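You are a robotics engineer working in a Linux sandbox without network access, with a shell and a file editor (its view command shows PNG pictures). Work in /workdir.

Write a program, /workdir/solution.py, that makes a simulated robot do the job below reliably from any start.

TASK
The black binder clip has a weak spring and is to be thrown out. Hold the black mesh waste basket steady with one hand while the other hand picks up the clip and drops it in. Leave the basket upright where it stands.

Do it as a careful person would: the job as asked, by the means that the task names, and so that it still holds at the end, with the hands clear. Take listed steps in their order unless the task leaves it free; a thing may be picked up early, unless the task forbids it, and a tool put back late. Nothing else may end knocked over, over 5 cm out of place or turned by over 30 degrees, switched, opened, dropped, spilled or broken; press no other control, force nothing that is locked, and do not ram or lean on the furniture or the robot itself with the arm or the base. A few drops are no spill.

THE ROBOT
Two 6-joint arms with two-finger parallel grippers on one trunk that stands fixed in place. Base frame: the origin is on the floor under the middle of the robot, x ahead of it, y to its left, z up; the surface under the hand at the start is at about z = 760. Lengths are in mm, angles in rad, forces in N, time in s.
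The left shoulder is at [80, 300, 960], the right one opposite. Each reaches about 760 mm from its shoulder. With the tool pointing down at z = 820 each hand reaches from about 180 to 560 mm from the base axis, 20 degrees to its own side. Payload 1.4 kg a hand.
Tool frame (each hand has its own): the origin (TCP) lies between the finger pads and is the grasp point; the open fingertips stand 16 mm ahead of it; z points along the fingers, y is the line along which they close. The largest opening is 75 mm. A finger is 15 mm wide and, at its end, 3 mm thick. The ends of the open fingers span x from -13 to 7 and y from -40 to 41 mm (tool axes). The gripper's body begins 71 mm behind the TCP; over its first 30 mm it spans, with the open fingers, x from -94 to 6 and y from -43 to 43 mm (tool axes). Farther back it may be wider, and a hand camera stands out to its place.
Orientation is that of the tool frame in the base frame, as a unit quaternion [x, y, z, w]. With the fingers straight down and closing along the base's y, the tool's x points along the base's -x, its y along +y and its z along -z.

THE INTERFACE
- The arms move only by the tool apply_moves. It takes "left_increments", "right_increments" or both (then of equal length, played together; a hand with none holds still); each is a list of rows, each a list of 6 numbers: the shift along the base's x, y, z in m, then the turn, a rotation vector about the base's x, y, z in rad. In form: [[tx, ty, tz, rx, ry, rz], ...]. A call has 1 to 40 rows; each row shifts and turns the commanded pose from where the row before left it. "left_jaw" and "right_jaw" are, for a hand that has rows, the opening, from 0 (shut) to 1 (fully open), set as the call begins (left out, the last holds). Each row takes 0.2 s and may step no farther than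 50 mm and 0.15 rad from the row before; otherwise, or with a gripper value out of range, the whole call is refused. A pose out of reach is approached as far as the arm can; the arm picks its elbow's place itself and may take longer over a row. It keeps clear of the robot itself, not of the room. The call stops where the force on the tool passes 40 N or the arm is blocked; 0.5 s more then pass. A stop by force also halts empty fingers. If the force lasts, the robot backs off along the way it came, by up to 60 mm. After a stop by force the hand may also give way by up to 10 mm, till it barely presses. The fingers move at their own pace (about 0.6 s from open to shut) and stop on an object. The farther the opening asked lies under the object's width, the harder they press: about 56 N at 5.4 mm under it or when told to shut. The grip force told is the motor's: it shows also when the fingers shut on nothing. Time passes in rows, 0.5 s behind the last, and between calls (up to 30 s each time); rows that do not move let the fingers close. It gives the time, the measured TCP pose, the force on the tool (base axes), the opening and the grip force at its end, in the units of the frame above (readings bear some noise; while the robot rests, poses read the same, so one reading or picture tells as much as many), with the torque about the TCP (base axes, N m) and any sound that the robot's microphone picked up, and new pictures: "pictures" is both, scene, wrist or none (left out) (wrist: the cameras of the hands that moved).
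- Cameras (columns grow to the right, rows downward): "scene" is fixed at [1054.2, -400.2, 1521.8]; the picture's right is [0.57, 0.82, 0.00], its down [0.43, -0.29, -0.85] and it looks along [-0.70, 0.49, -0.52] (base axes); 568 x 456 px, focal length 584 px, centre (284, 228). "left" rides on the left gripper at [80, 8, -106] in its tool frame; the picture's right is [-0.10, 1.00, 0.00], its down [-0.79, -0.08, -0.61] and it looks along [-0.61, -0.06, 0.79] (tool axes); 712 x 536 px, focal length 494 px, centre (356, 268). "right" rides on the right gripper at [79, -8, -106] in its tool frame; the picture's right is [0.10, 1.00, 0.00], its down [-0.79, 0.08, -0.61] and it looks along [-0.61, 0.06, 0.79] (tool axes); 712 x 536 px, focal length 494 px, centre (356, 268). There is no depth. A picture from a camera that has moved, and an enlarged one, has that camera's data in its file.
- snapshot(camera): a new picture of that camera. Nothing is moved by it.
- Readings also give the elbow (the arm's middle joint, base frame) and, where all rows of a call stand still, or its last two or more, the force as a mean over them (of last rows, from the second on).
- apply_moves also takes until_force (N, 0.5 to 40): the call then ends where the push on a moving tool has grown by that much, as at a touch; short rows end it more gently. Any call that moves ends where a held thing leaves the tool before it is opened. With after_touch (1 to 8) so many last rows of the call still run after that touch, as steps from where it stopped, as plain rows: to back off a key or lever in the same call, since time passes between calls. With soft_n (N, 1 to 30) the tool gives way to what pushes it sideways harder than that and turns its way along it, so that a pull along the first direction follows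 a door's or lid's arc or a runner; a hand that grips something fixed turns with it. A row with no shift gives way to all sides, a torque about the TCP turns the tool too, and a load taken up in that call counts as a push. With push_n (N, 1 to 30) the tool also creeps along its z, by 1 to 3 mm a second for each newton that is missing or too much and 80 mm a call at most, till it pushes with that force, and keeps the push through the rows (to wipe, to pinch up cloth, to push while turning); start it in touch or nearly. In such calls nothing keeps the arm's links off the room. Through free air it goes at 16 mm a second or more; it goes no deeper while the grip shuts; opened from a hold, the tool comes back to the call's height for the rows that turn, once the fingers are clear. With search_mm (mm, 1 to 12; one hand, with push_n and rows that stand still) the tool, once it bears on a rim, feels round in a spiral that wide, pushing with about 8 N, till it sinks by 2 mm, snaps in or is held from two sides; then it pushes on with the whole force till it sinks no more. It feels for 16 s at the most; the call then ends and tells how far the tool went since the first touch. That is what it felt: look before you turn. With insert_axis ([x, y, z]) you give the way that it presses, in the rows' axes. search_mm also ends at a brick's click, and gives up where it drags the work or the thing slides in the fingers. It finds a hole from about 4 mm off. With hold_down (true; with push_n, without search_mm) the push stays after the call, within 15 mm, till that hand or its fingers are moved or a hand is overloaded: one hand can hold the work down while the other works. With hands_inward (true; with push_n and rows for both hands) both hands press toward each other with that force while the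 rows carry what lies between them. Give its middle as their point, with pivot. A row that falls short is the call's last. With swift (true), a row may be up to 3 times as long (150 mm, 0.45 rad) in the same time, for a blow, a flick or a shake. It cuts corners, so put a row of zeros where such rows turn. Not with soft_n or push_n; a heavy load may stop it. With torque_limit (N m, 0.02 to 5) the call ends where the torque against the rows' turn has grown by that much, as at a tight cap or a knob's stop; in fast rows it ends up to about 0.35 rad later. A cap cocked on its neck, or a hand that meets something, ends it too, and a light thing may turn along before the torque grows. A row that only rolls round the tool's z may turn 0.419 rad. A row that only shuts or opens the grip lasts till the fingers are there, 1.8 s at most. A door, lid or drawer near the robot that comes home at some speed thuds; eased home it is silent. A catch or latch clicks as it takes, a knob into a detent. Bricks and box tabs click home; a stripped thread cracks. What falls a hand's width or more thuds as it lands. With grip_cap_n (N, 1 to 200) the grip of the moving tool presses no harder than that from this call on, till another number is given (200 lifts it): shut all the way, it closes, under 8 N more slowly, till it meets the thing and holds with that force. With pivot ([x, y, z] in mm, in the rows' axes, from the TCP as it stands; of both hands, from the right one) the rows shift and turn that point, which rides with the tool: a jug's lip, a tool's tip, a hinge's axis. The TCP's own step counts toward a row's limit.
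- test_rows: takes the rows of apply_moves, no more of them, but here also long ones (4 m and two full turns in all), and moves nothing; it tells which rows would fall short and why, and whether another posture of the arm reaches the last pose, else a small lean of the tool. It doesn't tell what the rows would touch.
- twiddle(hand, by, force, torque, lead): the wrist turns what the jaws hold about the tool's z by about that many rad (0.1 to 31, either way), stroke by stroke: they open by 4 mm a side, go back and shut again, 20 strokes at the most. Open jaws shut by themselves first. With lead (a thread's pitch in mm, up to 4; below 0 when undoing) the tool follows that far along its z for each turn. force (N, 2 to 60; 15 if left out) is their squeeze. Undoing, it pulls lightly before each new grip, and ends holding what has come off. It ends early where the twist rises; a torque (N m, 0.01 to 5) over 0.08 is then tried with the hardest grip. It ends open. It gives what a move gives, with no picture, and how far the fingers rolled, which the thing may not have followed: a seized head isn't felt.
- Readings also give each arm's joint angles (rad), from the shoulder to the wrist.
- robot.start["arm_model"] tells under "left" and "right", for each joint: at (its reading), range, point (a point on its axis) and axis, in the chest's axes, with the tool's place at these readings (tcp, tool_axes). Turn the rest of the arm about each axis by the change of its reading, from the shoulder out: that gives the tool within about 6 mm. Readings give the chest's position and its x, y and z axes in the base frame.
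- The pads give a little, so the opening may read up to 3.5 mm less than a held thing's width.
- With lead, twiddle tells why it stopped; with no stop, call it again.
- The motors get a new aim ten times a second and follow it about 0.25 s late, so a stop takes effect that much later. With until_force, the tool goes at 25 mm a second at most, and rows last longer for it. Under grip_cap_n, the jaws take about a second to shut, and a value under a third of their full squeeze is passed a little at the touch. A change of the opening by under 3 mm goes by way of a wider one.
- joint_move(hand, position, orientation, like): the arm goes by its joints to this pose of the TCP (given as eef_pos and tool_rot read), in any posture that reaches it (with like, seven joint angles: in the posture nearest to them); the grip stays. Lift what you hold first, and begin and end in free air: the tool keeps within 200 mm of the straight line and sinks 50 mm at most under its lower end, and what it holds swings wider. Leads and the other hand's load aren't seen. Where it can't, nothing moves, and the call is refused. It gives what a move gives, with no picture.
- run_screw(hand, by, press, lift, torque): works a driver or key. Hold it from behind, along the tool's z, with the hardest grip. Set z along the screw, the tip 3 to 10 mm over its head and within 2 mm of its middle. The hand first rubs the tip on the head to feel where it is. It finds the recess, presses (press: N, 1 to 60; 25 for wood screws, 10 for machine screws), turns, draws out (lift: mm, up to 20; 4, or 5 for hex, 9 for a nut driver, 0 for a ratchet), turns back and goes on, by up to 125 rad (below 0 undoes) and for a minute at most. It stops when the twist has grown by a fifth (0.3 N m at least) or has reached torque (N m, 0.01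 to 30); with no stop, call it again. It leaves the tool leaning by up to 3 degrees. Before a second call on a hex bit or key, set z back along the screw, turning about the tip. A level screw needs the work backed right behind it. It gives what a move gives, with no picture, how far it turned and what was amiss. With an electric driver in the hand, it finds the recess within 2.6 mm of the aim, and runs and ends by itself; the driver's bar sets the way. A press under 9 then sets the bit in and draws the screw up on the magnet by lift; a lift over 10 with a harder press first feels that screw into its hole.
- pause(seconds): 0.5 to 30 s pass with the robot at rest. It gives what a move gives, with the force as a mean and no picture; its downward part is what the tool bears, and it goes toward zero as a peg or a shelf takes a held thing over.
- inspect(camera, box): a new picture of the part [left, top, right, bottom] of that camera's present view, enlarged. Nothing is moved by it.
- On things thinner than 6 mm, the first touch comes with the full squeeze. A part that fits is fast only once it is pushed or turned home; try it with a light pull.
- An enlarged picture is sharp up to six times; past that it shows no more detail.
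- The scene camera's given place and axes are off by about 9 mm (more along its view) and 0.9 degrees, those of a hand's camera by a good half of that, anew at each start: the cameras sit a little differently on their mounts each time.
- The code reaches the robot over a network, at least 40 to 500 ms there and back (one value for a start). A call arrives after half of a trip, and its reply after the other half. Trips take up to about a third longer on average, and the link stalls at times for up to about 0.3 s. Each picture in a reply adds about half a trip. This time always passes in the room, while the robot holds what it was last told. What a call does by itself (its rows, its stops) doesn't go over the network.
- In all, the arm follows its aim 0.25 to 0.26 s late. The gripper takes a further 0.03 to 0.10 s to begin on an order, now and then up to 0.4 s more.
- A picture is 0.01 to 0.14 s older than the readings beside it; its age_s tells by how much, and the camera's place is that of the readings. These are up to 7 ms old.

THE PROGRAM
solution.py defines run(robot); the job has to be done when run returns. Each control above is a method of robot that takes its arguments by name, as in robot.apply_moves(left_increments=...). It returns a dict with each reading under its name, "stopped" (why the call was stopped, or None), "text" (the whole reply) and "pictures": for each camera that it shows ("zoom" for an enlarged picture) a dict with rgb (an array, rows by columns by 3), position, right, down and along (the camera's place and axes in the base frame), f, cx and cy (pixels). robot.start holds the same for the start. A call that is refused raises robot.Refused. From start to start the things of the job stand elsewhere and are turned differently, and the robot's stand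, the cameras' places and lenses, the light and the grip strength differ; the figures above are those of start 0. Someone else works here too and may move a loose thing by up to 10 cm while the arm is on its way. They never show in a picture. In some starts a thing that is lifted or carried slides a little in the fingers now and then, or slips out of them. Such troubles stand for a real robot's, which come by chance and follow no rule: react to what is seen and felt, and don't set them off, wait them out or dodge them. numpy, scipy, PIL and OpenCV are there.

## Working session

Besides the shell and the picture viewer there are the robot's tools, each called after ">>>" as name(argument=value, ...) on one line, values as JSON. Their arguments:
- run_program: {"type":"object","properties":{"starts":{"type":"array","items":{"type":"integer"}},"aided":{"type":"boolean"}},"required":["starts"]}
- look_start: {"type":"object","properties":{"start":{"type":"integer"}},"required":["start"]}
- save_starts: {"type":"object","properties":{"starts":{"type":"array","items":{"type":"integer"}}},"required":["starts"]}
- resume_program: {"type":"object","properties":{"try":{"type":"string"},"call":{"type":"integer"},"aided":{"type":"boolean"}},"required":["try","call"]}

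Start 0 reads:
time_s: 0.0
left_eef_pos: [399.2, 300.1, 885.0]
left_tool_rot: [0.004, 1.0, 0.004, 0.005]
left_contact_force: [-0.4, 0.0, -0.7]
left_torque: [-0.01, -0.03, -0.02]
left_finger_gap: 75.0
left_grip_force: 0.1
left_joint angles: [0.003, 0.466, 0.0, 1.627, 1.038, 1.58, -0.005]
left_elbow: [198.9, 299.1, 1196.1]
right_eef_pos: [398.8, -297.8, 884.2]
right_tool_rot: [-0.004, 1.0, 0.003, 0.003]
right_contact_force: [0.4, 0.2, -0.3]
right_torque: [0.02, -0.01, -0.02]
right_finger_gap: 75.0
right_grip_force: 0.1
right_joint angles: [0.005, 0.468, 0.0, 1.628, 1.04, 1.564, -0.003]
right_elbow: [198.8, -299.0, 1196.0]
chest position: [-0.0, -0.0, 960.1]
chest axes: [[1.0, 0.0, 0.0], [0.0, 1.0, 0.0], [0.0, 0.0, 1.0]]
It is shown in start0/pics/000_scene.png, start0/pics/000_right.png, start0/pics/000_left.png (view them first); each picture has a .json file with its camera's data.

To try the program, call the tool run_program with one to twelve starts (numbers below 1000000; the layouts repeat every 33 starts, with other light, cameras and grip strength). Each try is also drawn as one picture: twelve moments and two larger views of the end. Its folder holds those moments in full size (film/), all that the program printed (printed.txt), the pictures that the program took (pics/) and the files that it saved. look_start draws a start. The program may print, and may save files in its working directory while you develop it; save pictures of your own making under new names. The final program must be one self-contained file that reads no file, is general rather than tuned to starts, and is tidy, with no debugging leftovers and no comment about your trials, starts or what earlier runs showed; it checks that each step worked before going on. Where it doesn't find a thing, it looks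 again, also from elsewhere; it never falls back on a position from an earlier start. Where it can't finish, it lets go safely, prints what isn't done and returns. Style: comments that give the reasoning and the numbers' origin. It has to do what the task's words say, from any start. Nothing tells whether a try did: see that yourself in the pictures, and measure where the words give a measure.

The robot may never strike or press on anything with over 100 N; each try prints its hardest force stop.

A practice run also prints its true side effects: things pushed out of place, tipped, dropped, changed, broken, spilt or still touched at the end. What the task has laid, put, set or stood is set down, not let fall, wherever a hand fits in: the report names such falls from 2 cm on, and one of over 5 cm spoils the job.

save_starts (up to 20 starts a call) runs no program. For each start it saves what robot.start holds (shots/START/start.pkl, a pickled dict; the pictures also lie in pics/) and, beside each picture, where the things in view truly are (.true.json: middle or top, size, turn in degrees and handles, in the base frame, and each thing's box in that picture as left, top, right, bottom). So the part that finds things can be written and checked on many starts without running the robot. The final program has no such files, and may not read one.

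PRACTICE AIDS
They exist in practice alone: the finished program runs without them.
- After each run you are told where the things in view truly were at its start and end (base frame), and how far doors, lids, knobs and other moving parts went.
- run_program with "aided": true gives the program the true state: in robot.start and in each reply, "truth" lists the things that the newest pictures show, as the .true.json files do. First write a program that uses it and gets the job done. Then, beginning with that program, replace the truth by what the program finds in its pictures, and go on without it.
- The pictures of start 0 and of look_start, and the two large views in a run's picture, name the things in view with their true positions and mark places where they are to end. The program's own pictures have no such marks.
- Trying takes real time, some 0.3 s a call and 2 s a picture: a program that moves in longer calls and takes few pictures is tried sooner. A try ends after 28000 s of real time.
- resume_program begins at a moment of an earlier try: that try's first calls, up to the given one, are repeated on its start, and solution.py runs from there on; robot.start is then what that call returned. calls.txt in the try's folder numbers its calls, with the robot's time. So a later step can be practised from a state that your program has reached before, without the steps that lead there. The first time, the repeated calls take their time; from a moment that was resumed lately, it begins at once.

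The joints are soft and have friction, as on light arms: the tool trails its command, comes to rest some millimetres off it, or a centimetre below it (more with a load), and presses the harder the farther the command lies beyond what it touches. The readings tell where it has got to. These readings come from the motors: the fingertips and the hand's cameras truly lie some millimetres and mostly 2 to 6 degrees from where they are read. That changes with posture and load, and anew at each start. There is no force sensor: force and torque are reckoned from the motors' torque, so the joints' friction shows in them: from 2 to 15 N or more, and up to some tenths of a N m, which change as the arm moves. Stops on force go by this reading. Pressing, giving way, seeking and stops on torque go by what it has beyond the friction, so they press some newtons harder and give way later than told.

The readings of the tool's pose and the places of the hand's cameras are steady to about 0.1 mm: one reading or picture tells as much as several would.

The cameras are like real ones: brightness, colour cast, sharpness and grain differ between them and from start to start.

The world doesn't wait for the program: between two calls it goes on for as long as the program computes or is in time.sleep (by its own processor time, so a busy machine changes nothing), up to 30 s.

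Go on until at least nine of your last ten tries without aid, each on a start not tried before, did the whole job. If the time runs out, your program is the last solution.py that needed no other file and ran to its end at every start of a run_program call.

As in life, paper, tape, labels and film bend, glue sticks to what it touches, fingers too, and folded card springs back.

```bash
cd /workdir; ls -laR . | head -50; cat start0/pics/*.json; nproc; python3 -V
```

```text
.:
total 16
drwxr-xr-x  4 agent agent 4096 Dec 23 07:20 .
drwxr-xr-x 22 root  root  4096 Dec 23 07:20 ..
drwxr-xr-x  2 agent agent 4096 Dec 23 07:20 pics
drwxr-xr-x  3 agent agent 4096 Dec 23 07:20 start0

./pics:
total 8
drwxr-xr-x 2 agent agent 4096 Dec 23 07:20 .
drwxr-xr-x 4 agent agent 4096 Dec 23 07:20 ..

./start0:
total 12
drwxr-xr-x 3 agent agent 4096 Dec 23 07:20 .
drwxr-xr-x 4 agent agent 4096 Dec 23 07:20 ..
drwxr-xr-x 2 agent agent 4096 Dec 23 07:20 pics

./start0/pics:
total 1364
drwxr-xr-x 2 agent agent   4096 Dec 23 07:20 .
drwxr-xr-x 3 agent agent   4096 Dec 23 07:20 ..
-rw-r--r-- 1 agent agent    196 Jan  1  1970 000_left.json
-rw-r--r-- 1 agent agent 466749 Jan  1  1970 000_left.png
-rw-r--r-- 1 agent agent    195 Jan  1  1970 000_right.json
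-rw-r--r-- 1 agent agent 542421 Jan  1  1970 000_right.png
-rw-r--r-- 1 agent agent    195 Jan  1  1970 000_scene.json
-rw-r--r-- 1 agent agent 363107 Jan  1  1970 000_scene.png
{"position": [320.1, 307.8, 991.0], "right": [0.1061, 0.9943, 0.0087], "down": [0.7799, -0.0887, 0.6196], "along": [0.6169, -0.0591, -0.7849], "f": 494.4, "cx": 356.0, "cy": 268.0, "age_s": 0.045}{"position": [318.7, -307.0, 990.6], "right": [-0.1062, 0.9943, 0.005], "down": [0.7825, 0.0805, 0.6175], "along": [0.6135, 0.0694, -0.7866], "f": 494.4, "cx": 356.0, "cy": 268.0, "age_s": 0.056}{"position": [1054.2, -400.2, 1521.8], "right": [0.5685, 0.8227, 0.0], "down": [0.4269, -0.295, -0.8548], "along": [-0.7032, 0.486, -0.5189], "f": 584.2, "cx": 284.0, "cy": 228.0, "age_s": 0.047}2
Python 3.13.15
```

View /workdir/start0/pics/000_scene.png

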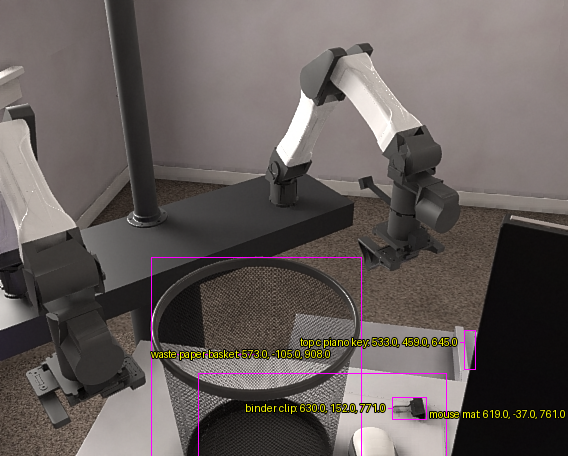

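View /workdir/start0/pics/000_right.png

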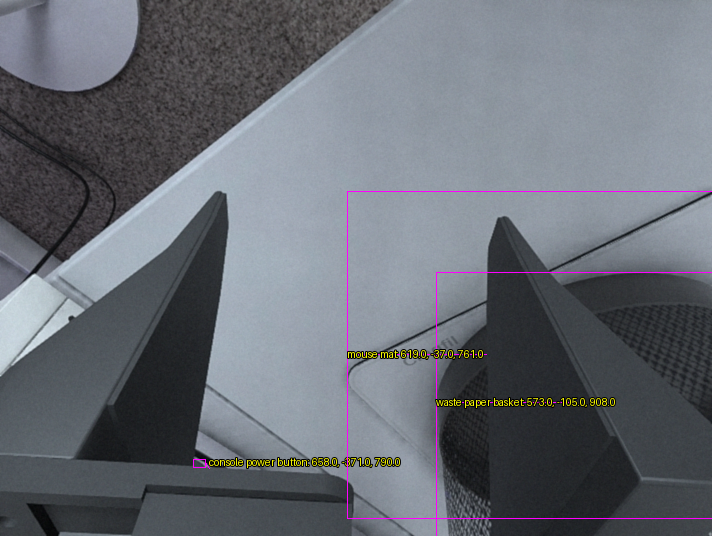

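View /workdir/start0/pics/000_left.png

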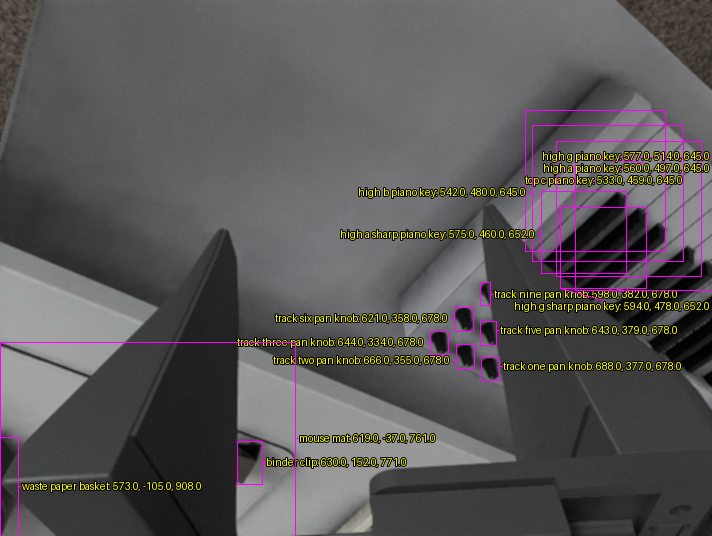

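>>> save_starts(starts=[0,1,2,3,4,5,6,7,8,9,10,11,12,13,14,15,16,17,18,19])

```text
shots/0: start.pkl, pics/000_scene.true.json, pics/000_right.true.json, pics/000_left.true.json
shots/1: start.pkl, pics/000_scene.true.json, pics/000_right.true.json, pics/000_left.true.json
shots/2: start.pkl, pics/000_scene.true.json, pics/000_right.true.json, pics/000_left.true.json
shots/3: start.pkl, pics/000_scene.true.json, pics/000_right.true.json, pics/000_left.true.json
shots/4: start.pkl, pics/000_scene.true.json, pics/000_right.true.json, pics/000_left.true.json
shots/5: start.pkl, pics/000_scene.true.json, pics/000_right.true.json, pics/000_left.true.json
shots/6: start.pkl, pics/000_scene.true.json, pics/000_right.true.json, pics/000_left.true.json
shots/7: start.pkl, pics/000_scene.true.json, pics/000_right.true.json, pics/000_left.true.json
shots/8: start.pkl, pics/000_scene.true.json, pics/000_right.true.json, pics/000_left.true.json
shots/9: start.pkl, pics/000_scene.true.json, pics/000_right.true.json, pics/000_left.true.json
shots/10: start.pkl, pics/000_scene.true.json, pics/000_right.true.json, pics/000_left.true.json
shots/11: start.pkl, pics/000_scene.true.json, pics/000_right.true.json, pics/000_left.true.json
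shots/12: start.pkl, pics/000_scene.true.json, pics/000_right.true.json, pics/000_left.true.json
shots/13: start.pkl, pics/000_scene.true.json, pics/000_right.true.json, pics/000_left.true.json
shots/14: start.pkl, pics/000_scene.true.json, pics/000_right.true.json, pics/000_left.true.json
shots/15: start.pkl, pics/000_scene.true.json, pics/000_right.true.json, pics/000_left.true.json
shots/16: start.pkl, pics/000_scene.true.json, pics/000_right.true.json, pics/000_left.true.json
shots/17: start.pkl, pics/000_scene.true.json, pics/000_right.true.json, pics/000_left.true.json
shots/18: start.pkl, pics/000_scene.true.json, pics/000_right.true.json, pics/000_left.true.json
shots/19: start.pkl, pics/000_scene.true.json, pics/000_right.true.json, pics/000_left.true.json
```

```bash
cd /workdir; ls shots/0 shots/0/pics; cat shots/0/pics/000_scene.true.json; echo; python3 -c "
import pickle
d=pickle.load(open('shots/0/start.pkl','rb'))
for k,v in d.items():
    if k!='pictures': print(k,':',v)
print({k:{a:(b.shape if hasattr(b,'shape') and len(b.shape)>1 else b) for a,b in v.items()} for k,v in d['pictures'].items()})
"; python3 -c "import cv2,scipy,numpy;print(cv2.__version__,scipy.__version__,numpy.__version__)"; pip list 2>/dev/null
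```

```text
shots/0:
pics
start.pkl

shots/0/pics:
000_left.json
000_left.png
000_left.true.json
000_right.json
000_right.png
000_right.true.json
000_scene.json
000_scene.png
000_scene.true.json
{"time_s": 0.0, "things": [{"name": "waste paper basket", "centre": [573.0, -105.0, 908.0], "size": [260.0, 260.0, 290.0], "yaw": -135.0, "tilt": 0, "foot_top_z": [763.0, 1053.0], "box": [151, 257, 361, 456]}, {"name": "binder clip", "centre": [630.0, 152.0, 771.0], "size": [32.0, 53.0, 17.0], "yaw": 142.0, "tilt": 0, "foot_top_z": [763.0, 780.0], "box": [392, 397, 426, 419]}, {"name": "console power button", "centre": [658.0, -371.0, 790.0], "handles": [[658.0, -371.0, 790.0]], "moves": "slides", "axis": [0.73, -0.68, 0.0], "now": -0.0, "shut_open": [0.0, 1.0]}, {"name": "track nine pan knob", "centre": [598.0, 382.0, 678.0], "handles": [[598.0, 382.0, 681.0]], "moves": "turns", "axis": [0.0, 0.0, -1.0], "pivot": [598.0, 382.0, 681.0], "now": 135.0, "shut_open": [0.0, 270.0]}, {"name": "track six pan knob", "centre": [621.0, 358.0, 678.0], "handles": [[621.0, 358.0, 681.0]], "moves": "turns", "axis": [0.0, 0.0, -1.0], "pivot": [621.0, 358.0, 681.0], "now": 135.0, "shut_open": [0.0, 270.0]}, {"name": "top c piano key", "centre": [533.0, 459.0, 645.0], "handles": [[499.0, 494.0, 652.0]], "moves": "turns", "axis": [-0.72, -0.69, 0.0], "pivot": [626.0, 362.0, 646.0], "now": -0.0, "shut_open": [0.0, 3.0], "box": [464, 330, 475, 369]}, {"name": "track three pan knob", "centre": [644.0, 334.0, 678.0], "handles": [[644.0, 334.0, 681.0]], "moves": "turns", "axis": [0.0, 0.0, -1.0], "pivot": [644.0, 334.0, 681.0], "now": 135.0, "shut_open": [0.0, 270.0]}, {"name": "track five pan knob", "centre": [643.0, 379.0, 678.0], "handles": [[643.0, 379.0, 681.0]], "moves": "turns", "axis": [0.0, 0.0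, -1.0], "pivot": [643.0, 379.0, 681.0], "now": 135.0, "shut_open": [0.0, 270.0]}, {"name": "high b piano key", "centre": [542.0, 480.0, 645.0], "handles": [[516.0, 510.0, 652.0]], "moves": "turns", "axis": [-0.72, -0.69, 0.0], "pivot": [642.0, 378.0, 646.0], "now": -0.0, "shut_open": [0.0, 3.0]}, {"name": "high a sharp piano key", "centre": [575.0, 460.0, 652.0], "handles": [[556.0, 480.0, 664.0]], "moves": "turns", "axis": [-0.72, -0.69, 0.0], "pivot": [648.0, 384.0, 646.0], "now": -0.0, "shut_open": [0.0, 3.0]}, {"name": "track two pan knob", "centre": [666.0, 355.0, 678.0], "handles": [[666.0, 355.0, 681.0]], "moves": "turns", "axis": [0.0, 0.0, -1.0], "pivot": [666.0, 355.0, 681.0], "now": 135.0, "shut_open": [0.0, 270.0]}, {"name": "high a piano key", "centre": [560.0, 497.0, 645.0], "handles": [[532.0, 526.0, 652.0]], "moves": "turns", "axis": [-0.72, -0.69, 0.0], "pivot": [659.0, 394.0, 646.0], "now": -0.0, "shut_open": [0.0, 3.0]}, {"name": "high g sharp piano key", "centre": [594.0, 478.0, 652.0], "handles": [[575.0, 498.0, 664.0]], "moves": "turns", "axis": [-0.72, -0.69, 0.0], "pivot": [667.0, 402.0, 646.0], "now": -0.0, "shut_open": [0.0, 3.0]}, {"name": "mouse mat", "centre": [619.0, -37.0, 761.0], "size": [390.0, 300.0, 3.0], "yaw": -137.0, "tilt": 0, "foot_top_z": [760.0, 763.0], "box": [198, 373, 446, 456]}, {"name": "track one pan knob", "centre": [688.0, 377.0, 678.0], "handles": [[688.0, 377.0, 681.0]], "moves": "turns", "axis": [0.0, 0.0, -1.0], "pivot": [688.0, 377.0, 681.0], "now": 135.0, "shut_open": [0.0, 270.0]}, {"name": "high g piano key", "centre": [577.0, 514.0, 645.0], "handles": [[549.0, 542.0, 652.0]], "moves": "turns", "axis": [-0.72, -0.69, 0.0], "pivot": [676.0, 410.0, 646.0], "now": -0.0, "shut_open": [0.0, 3.0]}]}
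stopped : None
text : time_s: 0.0
left_eef_pos: [399.2, 300.1, 885.0]
left_tool_rot: [0.004, 1.0, 0.004, 0.005]
left_contact_force: [-0.4, 0.0, -0.7]
left_torque: [-0.01, -0.03, -0.02]
left_finger_gap: 75.0
left_grip_force: 0.1
left_joint angles: [0.003, 0.466, 0.0, 1.627, 1.038, 1.58, -0.005]
left_elbow: [198.9, 299.1, 1196.1]
right_eef_pos: [398.8, -297.8, 884.2]
right_tool_rot: [-0.004, 1.0, 0.003, 0.003]
right_contact_force: [0.4, 0.2, -0.3]
right_torque: [0.02, -0.01, -0.02]
right_finger_gap: 75.0
right_grip_force: 0.1
right_joint angles: [0.005, 0.468, 0.0, 1.628, 1.04, 1.564, -0.003]
right_elbow: [198.8, -299.0, 1196.0]
chest position: [-0.0, -0.0, 960.1]
chest axes: [[1.0, 0.0, 0.0], [0.0, 1.0, 0.0], [0.0, 0.0, 1.0]]
time_s : 0.0
left_eef_pos : [399.2, 300.1, 885.0]
left_tool_rot : [0.004, 1.0, 0.004, 0.005]
left_contact_force : [-0.4, 0.0, -0.7]
left_torque : [-0.01, -0.03, -0.02]
left_finger_gap : 75.0
left_grip_force : 0.1
left_joint angles : [0.003, 0.466, 0.0, 1.627, 1.038, 1.58, -0.005]
left_elbow : [198.9, 299.1, 1196.1]
right_eef_pos : [398.8, -297.8, 884.2]
right_tool_rot : [-0.004, 1.0, 0.003, 0.003]
right_contact_force : [0.4, 0.2, -0.3]
right_torque : [0.02, -0.01, -0.02]
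right_finger_gap : 75.0
right_grip_force : 0.1
right_joint angles : [0.005, 0.468, 0.0, 1.628, 1.04, 1.564, -0.003]
right_elbow : [198.8, -299.0, 1196.0]
chest position : [-0.0, -0.0, 960.1]
chest axes : [[1.0, 0.0, 0.0], [0.0, 1.0, 0.0], [0.0, 0.0, 1.0]]
arm_model : {'left': {'at': [0.00419, 0.46565, 0.0, 1.62717, 1.03812, 1.579, -0.00471], 'range': [[-2.58309, 3.01942], [-1.53589, 2.05949], [0.0, 0.0], [0.03491, 3.05433], [-1.53589, 1.53589], [0.03491, 3.10669], [-2.05949, 2.05949]], 'point': [[60.0, 300.0, -40.9], [80.0, 299.9, 0.0], [80.0, 299.9, 0.0], [198.5, 299.4, 235.9], [440.8, 298.4, 165.7], [481.1, 298.3, 92.1], [442.0, 298.7, 56.4]], 'axis': [[0.0, 0.0, -1.0], [0.0041, 1.0, 0.0], [0.0, 0.0, 0.0], [0.0041, 1.0, 0.0], [0.0041, 1.0, 0.0], [0.9999, -0.0041, 0.0106], [-0.0106, -0.0082, 0.9999]], 'slides': [False, False, False, False, False, False, False], 'tcp': [399.4, 300.2, -75.0], 'tool_axes': [[-0.9999, 0.0088, -0.0105], [0.0087, 0.9999, 0.0083], [0.0106, 0.0082, -0.9999]]}, 'right': {'at': [0.00471, 0.46827, 0.0, 1.62769, 1.03934, 1.56451, -0.00401], 'range': [[-2.58309, 3.01942], [-1.53589, 2.05949], [0.0, 0.0], [0.03491, 3.05433], [-1.53589, 1.53589], [0.03491, 3.10669], [-2.05949, 2.05949]], 'point': [[60.0, -300.0, -40.9], [80.0, -299.9, 0.0], [80.0, -299.9, 0.0], [199.2, -299.3, 235.6], [441.2, -298.2, 164.6], [481.2, -298.0, 90.9], [441.9, -298.0, 55.4]], 'axis': [[0.0, 0.0, 1.0], [-0.0046, 1.0, 0.0], [0.0, 0.0, 0.0], [-0.0046, 1.0, 0.0], [-0.0046, 1.0, 0.0], [-1.0, -0.0046, -0.0062], [0.0062, 0.0062, -1.0]], 'slides': [False, False, False, False, False, False, False], 'tcp': [398.7, -297.6, -75.9], 'tool_axes': [[-0.9999, -0.0087, -0.0062], [-0.0087, 0.9999, 0.0062], [0.0062, 0.0062, -1.0]]}}
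{'scene': {'position': array([1054.2, -400.2, 1521.8]), 'right': array([0.5685, 0.8227, 0.    ]), 'down': array([ 0.4269, -0.295 , -0.8548]), 'along': array([-0.7032,  0.486 , -0.5189]), 'f': 584.2, 'cx': 284.0, 'cy': 228.0, 'age_s': 0.047, 'rgb': (456, 568, 3)}, 'right': {'position': array([ 318.7, -307. ,  990.6]), 'right': array([-0.1062,  0.9943,  0.005 ]), 'down': array([0.7825, 0.0805, 0.6175]), 'along': array([ 0.6135,  0.0694, -0.7866]), 'f': 494.4, 'cx': 356.0, 'cy': 268.0, 'age_s': 0.056, 'rgb': (536, 712, 3)}, 'left': {'position': array([320.1, 307.8, 991. ]), 'right': array([0.1061, 0.9943, 0.0087]), 'down': array([ 0.7799, -0.0887,  0.6196]), 'along': array([ 0.6169, -0.0591, -0.7849]), 'f': 494.4, 'cx': 356.0, 'cy': 268.0, 'age_s': 0.045, 'rgb': (536, 712, 3)}}
4.12.0 1.16.1 2.3.5
```

```bash
cd /workdir; cat > summ.py <<'E'
import json,pickle,glob,sys
for s in sorted(int(p.split('/')[1]) for p in glob.glob('shots/*')):
    d=pickle.load(open(f'shots/{s}/start.pkl','rb'))
    T={}
    for c in ['scene','left','right']:
        t=json.load(open(f'shots/{s}/pics/000_{c}.true.json'))
        t=t if isinstance(t,list) else t.get('things',t)
        for o in t:
            T.setdefault(o['name'],(c,o))
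    print(s,d['left_eef_pos'],d['right_eef_pos'],d['pictures']['scene']['position'],round(d['pictures']['scene']['f']))
    for n,(c,o) in T.items():
        if 'clip' in n or 'basket' in n: print('   ',c,o)
    print('    others',[n for n in T if not('key' in n or 'knob' in n)])
E
python3 summ.py
```

```text
0 [399.2, 300.1, 885.0] [398.8, -297.8, 884.2] [1054.2 -400.2 1521.8] 584
    scene {'name': 'waste paper basket', 'centre': [573.0, -105.0, 908.0], 'size': [260.0, 260.0, 290.0], 'yaw': -135.0, 'tilt': 0, 'foot_top_z': [763.0, 1053.0], 'box': [151, 257, 361, 456]}
    scene {'name': 'binder clip', 'centre': [630.0, 152.0, 771.0], 'size': [32.0, 53.0, 17.0], 'yaw': 142.0, 'tilt': 0, 'foot_top_z': [763.0, 780.0], 'box': [392, 397, 426, 419]}
    others ['waste paper basket', 'binder clip', 'console power button', 'mouse mat']
1 [398.4, 303.0, 884.7] [376.8, -409.0, 883.7] [ 710.7  319.  1780.8] 487
    scene {'name': 'waste paper basket', 'centre': [486.0, -193.0, 908.0], 'size': [260.0, 260.0, 290.0], 'yaw': -135.0, 'tilt': 0, 'foot_top_z': [763.0, 1053.0], 'box': [141, 157, 281, 324]}
    scene {'name': 'binder clip', 'centre': [564.0, 83.0, 771.0], 'size': [32.0, 53.0, 17.0], 'yaw': -135.0, 'tilt': 1, 'foot_top_z': [762.0, 780.0], 'box': [258, 388, 284, 407]}
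    others ['waste paper basket', 'binder clip', 'console power button', 'tempo dial', 'mouse mat']
2 [397.3, 299.2, 884.7] [305.9, -300.0, 884.6] [ 886.4 -377.5 1662.2] 624
    scene {'name': 'waste paper basket', 'centre': [472.0, -133.0, 908.0], 'size': [260.0, 260.0, 290.0], 'yaw': -135.0, 'tilt': 0, 'foot_top_z': [763.0, 1053.0], 'box': [142, 250, 355, 456]}
    scene {'name': 'binder clip', 'centre': [545.0, 125.0, 771.0], 'size': [32.0, 53.0, 17.0], 'yaw': 140.0, 'tilt': 0, 'foot_top_z': [763.0, 780.0], 'box': [395, 380, 428, 402]}
    others ['waste paper basket', 'binder clip', 'mouse mat', 'computer mouse']
3 [394.1, 299.7, 880.9] [396.7, -300.2, 884.9] [ -95.8  559.9 2079.1] 626
    scene {'name': 'waste paper basket', 'centre': [530.0, 119.0, 908.0], 'size': [260.0, 260.0, 290.0], 'yaw': -90.0, 'tilt': 0, 'foot_top_z': [763.0, 1053.0], 'box': [146, 157, 272, 289]}
    scene {'name': 'binder clip', 'centre': [397.0, 346.0, 771.0], 'size': [32.0, 53.0, 17.0], 'yaw': -5.0, 'tilt': 0, 'foot_top_z': [763.0, 780.0], 'box': [172, 361, 197, 384]}
    others ['waste paper basket', 'binder clip', 'computer mouse', 'left mouse button', 'mouse wheel', 'right mouse button', 'mouse mat']
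4 [397.0, 301.1, 885.4] [378.0, -407.2, 884.6] [ 115.6  366.4 1754.6] 555
    scene {'name': 'waste paper basket', 'centre': [445.0, -163.0, 908.0], 'size': [260.0, 260.0, 290.0], 'yaw': -135.0, 'tilt': 0, 'foot_top_z': [763.0, 1053.0], 'box': [204, 176, 357, 364]}
    scene {'name': 'binder clip', 'centre': [561.0, 88.0, 771.0], 'size': [32.0, 53.0, 17.0], 'yaw': -136.0, 'tilt': 0, 'foot_top_z': [763.0, 780.0], 'box': [151, 374, 170, 401]}
    others ['waste paper basket', 'binder clip', 'console power button', 'tempo dial', 'console eject button']
5 [397.6, 302.5, 885.3] [397.7, -302.4, 884.4] [1116.8  -68.8 1602.6] 526
    scene {'name': 'waste paper basket', 'centre': [581.0, -27.0, 908.0], 'size': [260.0, 260.0, 290.0], 'yaw': -135.0, 'tilt': 0, 'foot_top_z': [763.0, 1053.0], 'box': [174, 241, 353, 456]}
    scene {'name': 'binder clip', 'centre': [622.0, 205.0, 771.0], 'size': [32.0, 53.0, 17.0], 'yaw': -50.0, 'tilt': 0, 'foot_top_z': [763.0, 780.0], 'box': [383, 396, 414, 425]}
    others ['waste paper basket', 'binder clip', 'console power button', 'console eject button']
6 [397.1, 299.4, 885.4] [398.2, -300.5, 884.7] [1094.1  -35.1 1649.7] 490
    scene {'name': 'waste paper basket', 'centre': [581.0, -98.0, 908.0], 'size': [260.0, 260.0, 290.0], 'yaw': -135.0, 'tilt': 0, 'foot_top_z': [763.0, 1053.0], 'box': [153, 234, 319, 437]}
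    scene {'name': 'binder clip', 'centre': [659.0, 178.0, 771.0], 'size': [32.0, 53.0, 17.0], 'yaw': -135.0, 'tilt': 1, 'foot_top_z': [762.0, 780.0], 'box': [379, 404, 405, 433]}
    others ['waste paper basket', 'binder clip', 'mouse mat', 'computer mouse']
7 [305.3, 299.7, 1033.1] [237.9, -460.9, 1034.0] [ 857.5 -249.2 1732.7] 552
    scene {'name': 'waste paper basket', 'centre': [433.0, -245.0, 908.0], 'size': [260.0, 260.0, 290.0], 'yaw': -135.0, 'tilt': 0, 'foot_top_z': [763.0, 1053.0], 'box': [161, 255, 345, 456]}
    scene {'name': 'binder clip', 'centre': [498.0, 8.0, 771.0], 'size': [32.0, 53.0, 17.0], 'yaw': 160.0, 'tilt': 0, 'foot_top_z': [763.0, 780.0], 'box': [391, 417, 422, 440]}
    others ['waste paper basket', 'binder clip']
8 [397.7, 297.6, 885.7] [397.0, -300.7, 884.2] [ 243.1 -623.2 2019.8] 626
    scene {'name': 'waste paper basket', 'centre': [628.0, -110.0, 908.0], 'size': [260.0, 260.0, 290.0], 'yaw': -90.0, 'tilt': 0, 'foot_top_z': [763.0, 1053.0], 'box': [273, 151, 414, 317]}
    scene {'name': 'binder clip', 'centre': [488.0, 140.0, 771.0], 'size': [32.0, 53.0, 17.0], 'yaw': -90.0, 'tilt': 1, 'foot_top_z': [762.0, 780.0], 'box': [218, 205, 241, 221]}
    others ['waste paper basket', 'binder clip', 'volume fader']
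9 [305.9, 300.3, 1033.3] [237.3, -463.2, 1034.7] [ 975.9 -288.5 1603. ] 539
    scene {'name': 'waste paper basket', 'centre': [416.0, -262.0, 908.0], 'size': [260.0, 260.0, 290.0], 'yaw': -135.0, 'tilt': 0, 'foot_top_z': [763.0, 1053.0], 'box': [170, 244, 353, 456]}
    scene {'name': 'binder clip', 'centre': [451.0, -38.0, 771.0], 'size': [32.0, 53.0, 17.0], 'yaw': -68.0, 'tilt': 0, 'foot_top_z': [763.0, 780.0], 'box': [379, 404, 407, 436]}
    others ['waste paper basket', 'binder clip', 'mouse mat']
10 [398.5, 303.1, 886.5] [375.5, -408.0, 886.0] [ 915.5 -295.8 1692.1] 592
    scene {'name': 'waste paper basket', 'centre': [437.0, -171.0, 908.0], 'size': [260.0, 260.0, 290.0], 'yaw': -135.0, 'tilt': 0, 'foot_top_z': [763.0, 1053.0], 'box': [178, 258, 372, 456]}
    scene {'name': 'binder clip', 'centre': [471.0, 54.0, 771.0], 'size': [32.0, 53.0, 17.0], 'yaw': -31.0, 'tilt': 0, 'foot_top_z': [763.0, 780.0], 'box': [391, 399, 423, 422]}
    others ['waste paper basket', 'binder clip', 'mouse mat', 'computer mouse']
11 [398.5, 299.6, 885.5] [378.5, -409.9, 885.0] [ -43.4 -393.4 1735.6] 626
    scene {'name': 'waste paper basket', 'centre': [516.0, -177.0, 908.0], 'size': [260.0, 260.0, 290.0], 'yaw': -135.0, 'tilt': 0, 'foot_top_z': [763.0, 1053.0], 'box': [282, 204, 471, 435]}
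    scene {'name': 'binder clip', 'centre': [568.0, 76.0, 771.0], 'size': [32.0, 53.0, 17.0], 'yaw': -49.0, 'tilt': 0, 'foot_top_z': [763.0, 780.0], 'box': [247, 286, 266, 309]}
    others ['waste paper basket', 'binder clip', 'console power button']
12 [397.7, 299.6, 886.8] [398.5, -297.3, 886.0] [ 961.4 -259.1 1667.2] 600
    scene {'name': 'waste paper basket', 'centre': [511.0, -100.0, 908.0], 'size': [260.0, 260.0, 290.0], 'yaw': -135.0, 'tilt': 0, 'foot_top_z': [763.0, 1053.0], 'box': [120, 259, 326, 456]}
    scene {'name': 'binder clip', 'centre': [588.0, 175.0, 771.0], 'size': [32.0, 53.0, 17.0], 'yaw': -135.0, 'tilt': 1, 'foot_top_z': [762.0, 780.0], 'box': [398, 389, 420, 422]}
    others ['waste paper basket', 'binder clip', 'mouse mat', 'computer mouse', 'left mouse button']
13 [396.2, 299.8, 886.5] [302.9, -302.3, 874.4] [1039.2 -472.7 1608.2] 583
    scene {'name': 'waste paper basket', 'centre': [574.0, -235.0, 908.0], 'size': [260.0, 260.0, 290.0], 'yaw': -135.0, 'tilt': 0, 'foot_top_z': [763.0, 1053.0], 'box': [160, 257, 364, 456]}
    scene {'name': 'binder clip', 'centre': [652.0, 41.0, 771.0], 'size': [32.0, 53.0, 17.0], 'yaw': -135.0, 'tilt': 1, 'foot_top_z': [762.0, 780.0], 'box': [424, 386, 445, 418]}
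    others ['waste paper basket', 'binder clip', 'mouse mat']
14 [397.2, 303.0, 885.5] [396.9, -302.9, 884.5] [ 430.   545.4 1728.2] 492
    scene {'name': 'waste paper basket', 'centre': [568.0, -40.0, 908.0], 'size': [260.0, 260.0, 290.0], 'yaw': -135.0, 'tilt': 0, 'foot_top_z': [763.0, 1053.0], 'box': [158, 157, 301, 332]}
    scene {'name': 'binder clip', 'centre': [618.0, 202.0, 771.0], 'size': [32.0, 53.0, 17.0], 'yaw': -142.0, 'tilt': 0, 'foot_top_z': [763.0, 780.0], 'box': [193, 381, 215, 408]}
    others ['waste paper basket', 'binder clip', 'console power button', 'console eject button', 'tempo dial', 'drum click button']
15 [398.0, 299.8, 885.5] [397.3, -297.6, 884.5] [ 960.3 -662.2 1908.8] 626
    scene {'name': 'waste paper basket', 'centre': [541.0, -67.0, 908.0], 'size': [260.0, 260.0, 290.0], 'yaw': -135.0, 'tilt': 0, 'foot_top_z': [763.0, 1053.0], 'box': [219, 224, 366, 411]}
    scene {'name': 'binder clip', 'centre': [595.0, 178.0, 771.0], 'size': [32.0, 53.0, 17.0], 'yaw': 111.0, 'tilt': 0, 'foot_top_z': [763.0, 780.0], 'box': [363, 294, 386, 310]}
    others ['waste paper basket', 'binder clip', 'console power button', 'console eject button']
16 [394.8, 302.6, 887.0] [396.8, -303.0, 884.2] [1003.7  -96.  1654.6] 554
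    scene {'name': 'waste paper basket', 'centre': [447.0, -37.0, 908.0], 'size': [260.0, 260.0, 290.0], 'yaw': -135.0, 'tilt': 0, 'foot_top_z': [763.0, 1053.0], 'box': [169, 231, 348, 456]}
    scene {'name': 'binder clip', 'centre': [522.0, 226.0, 771.0], 'size': [32.0, 53.0, 17.0], 'yaw': -45.0, 'tilt': 0, 'foot_top_z': [763.0, 780.0], 'box': [400, 395, 432, 422]}
    others ['waste paper basket', 'binder clip', 'computer mouse', 'left mouse button', 'mouse wheel', 'right mouse button', 'mouse mat']
17 [398.3, 301.6, 885.2] [290.5, -375.4, 884.1] [ 964.3 -485.2 1661.3] 617
    scene {'name': 'waste paper basket', 'centre': [513.0, -244.0, 908.0], 'size': [260.0, 260.0, 290.0], 'yaw': -135.0, 'tilt': 0, 'foot_top_z': [763.0, 1053.0], 'box': [150, 265, 353, 456]}
    scene {'name': 'binder clip', 'centre': [590.0, 32.0, 771.0], 'size': [32.0, 53.0, 17.0], 'yaw': -135.0, 'tilt': 1, 'foot_top_z': [762.0, 780.0], 'box': [413, 389, 433, 421]}
    others ['waste paper basket', 'binder clip']
18 [397.2, 300.2, 885.8] [379.7, -407.4, 885.1] [ 923.3 -427.5 1661.8] 626
    scene {'name': 'waste paper basket', 'centre': [499.0, -180.0, 908.0], 'size': [260.0, 260.0, 290.0], 'yaw': -135.0, 'tilt': 0, 'foot_top_z': [763.0, 1053.0], 'box': [169, 267, 382, 456]}
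    scene {'name': 'binder clip', 'centre': [528.0, 43.0, 771.0], 'size': [32.0, 53.0, 17.0], 'yaw': 114.0, 'tilt': 0, 'foot_top_z': [763.0, 780.0], 'box': [390, 397, 424, 422]}
    others ['waste paper basket', 'binder clip', 'mouse mat', 'computer mouse']
19 [305.8, 300.5, 1033.4] [237.3, -462.8, 1034.7] [ 544.7  383.6 1736.8] 476
    scene {'name': 'waste paper basket', 'centre': [441.0, -238.0, 908.0], 'size': [260.0, 260.0, 290.0], 'yaw': -135.0, 'tilt': 0, 'foot_top_z': [763.0, 1053.0], 'box': [146, 154, 281, 319]}
    scene {'name': 'binder clip', 'centre': [519.0, 38.0, 771.0], 'size': [32.0, 53.0, 17.0], 'yaw': -135.0, 'tilt': 1, 'foot_top_z': [762.0, 780.0], 'box': [217, 390, 244, 411]}
    others ['waste paper basket', 'binder clip']
```

>>> save_starts(starts=[20,21,22,23,24,25,26,27,28,29,30,31,32])

```text
shots/20: start.pkl, pics/000_scene.true.json, pics/000_right.true.json, pics/000_left.true.json
shots/21: start.pkl, pics/000_scene.true.json, pics/000_right.true.json, pics/000_left.true.json
shots/22: start.pkl, pics/000_scene.true.json, pics/000_right.true.json, pics/000_left.true.json
shots/23: start.pkl, pics/000_scene.true.json, pics/000_right.true.json, pics/000_left.true.json
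shots/24: start.pkl, pics/000_scene.true.json, pics/000_right.true.json, pics/000_left.true.json
shots/25: start.pkl, pics/000_scene.true.json, pics/000_right.true.json, pics/000_left.true.json
shots/26: start.pkl, pics/000_scene.true.json, pics/000_right.true.json, pics/000_left.true.json
shots/27: start.pkl, pics/000_scene.true.json, pics/000_right.true.json, pics/000_left.true.json
shots/28: start.pkl, pics/000_scene.true.json, pics/000_right.true.json, pics/000_left.true.json
shots/29: start.pkl, pics/000_scene.true.json, pics/000_right.true.json, pics/000_left.true.json
shots/30: start.pkl, pics/000_scene.true.json, pics/000_right.true.json, pics/000_left.true.json
shots/31: start.pkl, pics/000_scene.true.json, pics/000_right.true.json, pics/000_left.true.json
shots/32: start.pkl, pics/000_scene.true.json, pics/000_right.true.json, pics/000_left.true.json
```

```bash
cd /workdir; cat > mont.py <<'E'
import pickle,sys,cv2,numpy as np
def mont(ims,cols,name,sc=1.0):
    ims=[cv2.resize(i,None,fx=sc,fy=sc,interpolation=cv2.INTER_AREA) if sc!=1 else i for i in ims]
    h=max(i.shape[0] for i in ims);w=max(i.shape[1] for i in ims)
    rows=(len(ims)+cols-1)//cols
    M=np.zeros((rows*h,cols*w,3),np.uint8)
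    for k,i in enumerate(ims):
        M[k//cols*h:k//cols*h+i.shape[0],k%cols*w:k%cols*w+i.shape[1]]=i
    cv2.imwrite(name,M[...,::-1])
if __name__=='__main__':
    cam=sys.argv[1]; S=eval(sys.argv[2])
    ims=[]
    for s in S:
        im=pickle.load(open(f'shots/{s}/start.pkl','rb'))['pictures'][cam]['rgb'].copy()
        cv2.putText(im,str(s),(5,25),0,0.9,(255,255,0),2); ims.append(im)
    mont(ims,int(sys.argv[3]),'pics/m.png',float(sys.argv[4]))
E
python3 mont.py scene "range(12)" 4 0.85
```

```text
(no output)
```

View /workdir/pics/m.png

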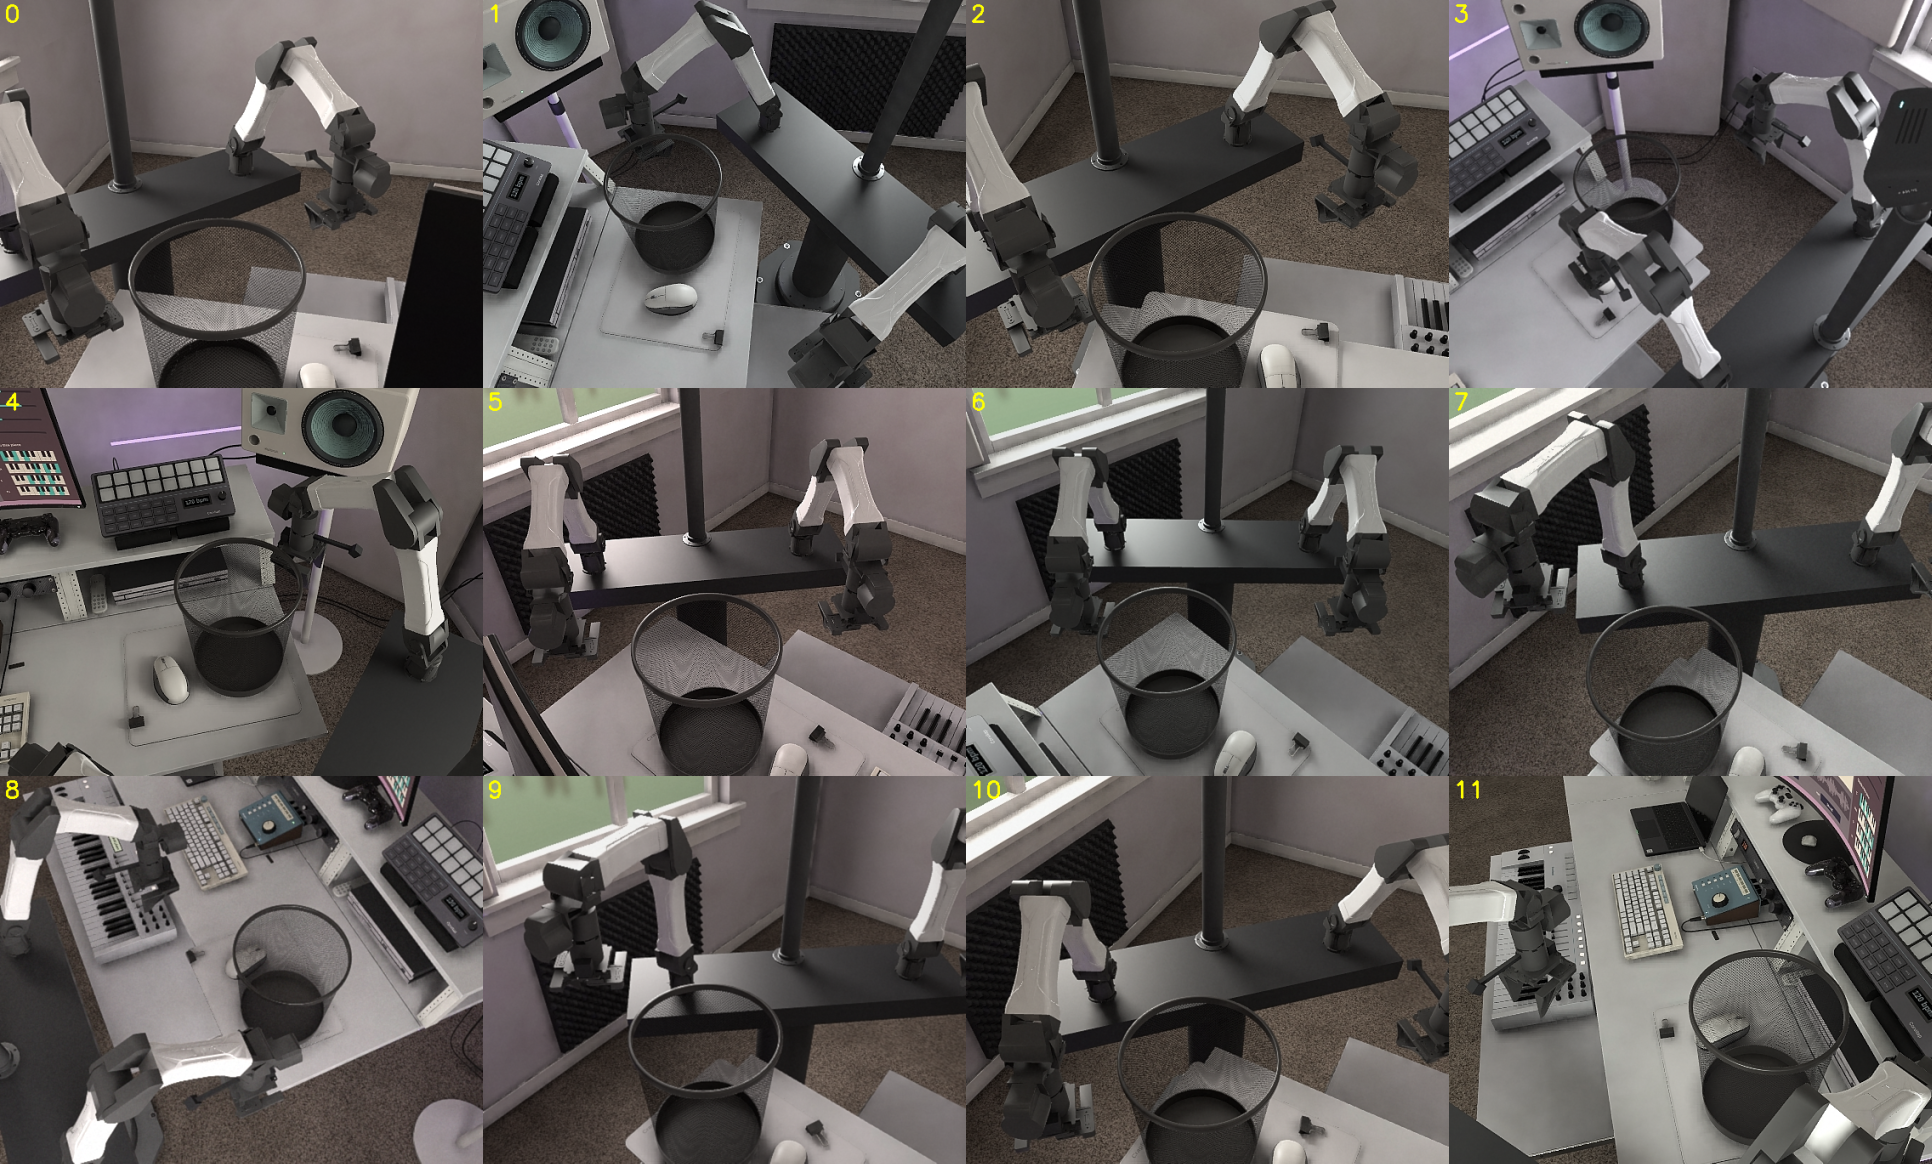

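```bash
cd /workdir; cat > summ.py <<'E'
import json,pickle,glob,sys,numpy as np
def truth(s):
    T={}
    for c in ['scene','left','right']:
        t=json.load(open(f'shots/{s}/pics/000_{c}.true.json'))['things']
        for o in t: T.setdefault(o['name'],o)
    return T
if __name__=='__main__':
  for s in sorted(int(p.split('/')[1]) for p in glob.glob('shots/*')):
    d=pickle.load(open(f'shots/{s}/start.pkl','rb'))
    T=truth(s)
    b=T['waste paper basket'];c=T['binder clip'];m=T.get('computer mouse',{})
    print(s,'L',np.round(d['left_eef_pos']).astype(int),'R',np.round(d['right_eef_pos']).astype(int),'B',b['centre'][:2],b['yaw'],'C',c['centre'],c['yaw'],'d',round(np.hypot(*(np.array(b['centre'][:2])-c['centre'][:2]))),'M',m.get('centre'),m.get('size'),m.get('yaw'))
E
python3 summ.py; python3 mont.py scene "range(12,33)" 5 0.68
```

```text
0 L [399 300 885] R [ 399 -298  884] B [573.0, -105.0] -135.0 C [630.0, 152.0, 771.0] 142.0 d 263 M None None None
1 L [398 303 885] R [ 377 -409  884] B [486.0, -193.0] -135.0 C [564.0, 83.0, 771.0] -135.0 d 287 M None None None
2 L [397 299 885] R [ 306 -300  885] B [472.0, -133.0] -135.0 C [545.0, 125.0, 771.0] 140.0 d 268 M [580.0, 6.0, 784.0] [77.0, 132.0, 43.0] -122.0
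3 L [394 300 881] R [ 397 -300  885] B [530.0, 119.0] -90.0 C [397.0, 346.0, 771.0] -5.0 d 263 M [507.0, 293.0, 784.0] [77.0, 132.0, 43.0] -77.0
4 L [397 301 885] R [ 378 -407  885] B [445.0, -163.0] -135.0 C [561.0, 88.0, 771.0] -136.0 d 277 M None None None
5 L [398 302 885] R [ 398 -302  884] B [581.0, -27.0] -135.0 C [622.0, 205.0, 771.0] -50.0 d 236 M None None None
6 L [397 299 885] R [ 398 -300  885] B [581.0, -98.0] -135.0 C [659.0, 178.0, 771.0] -135.0 d 287 M [689.0, 42.0, 784.0] [77.0, 132.0, 43.0] -122.0
7 L [ 305  300 1033] R [ 238 -461 1034] B [433.0, -245.0] -135.0 C [498.0, 8.0, 771.0] 160.0 d 261 M None None None
8 L [398 298 886] R [ 397 -301  884] B [628.0, -110.0] -90.0 C [488.0, 140.0, 771.0] -90.0 d 287 M None None None
9 L [ 306  300 1033] R [ 237 -463 1035] B [416.0, -262.0] -135.0 C [451.0, -38.0, 771.0] -68.0 d 227 M None None None
10 L [398 303 886] R [ 376 -408  886] B [437.0, -171.0] -135.0 C [471.0, 54.0, 771.0] -31.0 d 228 M [544.0, -32.0, 784.0] [77.0, 132.0, 43.0] -122.0
11 L [398 300 886] R [ 378 -410  885] B [516.0, -177.0] -135.0 C [568.0, 76.0, 771.0] -49.0 d 258 M None None None
12 L [398 300 887] R [ 398 -297  886] B [511.0, -100.0] -135.0 C [588.0, 175.0, 771.0] -135.0 d 286 M [618.0, 39.0, 784.0] [77.0, 132.0, 43.0] -122.0
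13 L [396 300 886] R [ 303 -302  874] B [574.0, -235.0] -135.0 C [652.0, 41.0, 771.0] -135.0 d 287 M None None None
14 L [397 303 886] R [ 397 -303  884] B [568.0, -40.0] -135.0 C [618.0, 202.0, 771.0] -142.0 d 247 M None None None
15 L [398 300 886] R [ 397 -298  884] B [541.0, -67.0] -135.0 C [595.0, 178.0, 771.0] 111.0 d 251 M None None None
16 L [395 303 887] R [ 397 -303  884] B [447.0, -37.0] -135.0 C [522.0, 226.0, 771.0] -45.0 d 273 M [554.0, 102.0, 784.0] [77.0, 132.0, 43.0] -122.0
17 L [398 302 885] R [ 290 -375  884] B [513.0, -244.0] -135.0 C [590.0, 32.0, 771.0] -135.0 d 287 M None None None
18 L [397 300 886] R [ 380 -407  885] B [499.0, -180.0] -135.0 C [528.0, 43.0, 771.0] 114.0 d 225 M [606.0, -41.0, 784.0] [77.0, 132.0, 43.0] -122.0
19 L [ 306  300 1033] R [ 237 -463 1035] B [441.0, -238.0] -135.0 C [519.0, 38.0, 771.0] -135.0 d 287 M None None None
20 L [397 300 886] R [ 379 -410  886] B [465.0, -214.0] -135.0 C [501.0, 8.0, 771.0] -47.0 d 225 M None None None
21 L [397 302 884] R [ 306 -300  881] B [474.0, -134.0] -135.0 C [552.0, 141.0, 771.0] -135.0 d 286 M [581.0, 5.0, 784.0] [77.0, 132.0, 43.0] -122.0
22 L [ 306  300 1033] R [ 236 -463 1034] B [462.0, -288.0] -135.0 C [515.0, -37.0, 771.0] -29.0 d 257 M None None None
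23 L [397 300 886] R [ 380 -411  885] B [420.0, -151.0] -135.0 C [498.0, 124.0, 771.0] -135.0 d 286 M None None None
24 L [397 302 886] R [ 397 -298  884] B [617.0, -62.0] -135.0 C [695.0, 214.0, 771.0] -135.0 d 287 M [725.0, 78.0, 784.0] [77.0, 132.0, 43.0] -122.0
25 L [397 297 885] R [ 307 -300  884] B [607.0, -197.0] -135.0 C [631.0, 25.0, 771.0] 118.0 d 223 M None None None
26 L [398 303 886] R [ 397 -303  884] B [648.0, -31.0] -135.0 C [704.0, 220.0, 771.0] 26.0 d 257 M None None None
27 L [398 303 886] R [ 398 -298  885] B [512.0, -96.0] -135.0 C [590.0, 173.0, 771.0] 161.0 d 280 M None None None
28 L [396 299 886] R [ 293 -378  884] B [501.0, -232.0] -135.0 C [531.0, 8.0, 771.0] 130.0 d 242 M None None None
29 L [397 300 885] R [ 380 -410  885] B [508.0, -171.0] -135.0 C [585.0, 105.0, 771.0] -135.0 d 287 M None None None
30 L [ 303  300 1033] R [ 238 -463 1035] B [426.0, -252.0] -135.0 C [494.0, 4.0, 771.0] 124.0 d 265 M None None None
31 L [398 299 886] R [ 378 -408  885] B [485.0, -146.0] -135.0 C [563.0, 130.0, 771.0] -135.0 d 287 M None None None
32 L [398 303 886] R [ 307 -300  885] B [477.0, -138.0] -135.0 C [555.0, 138.0, 771.0] -135.0 d 287 M None None None
```

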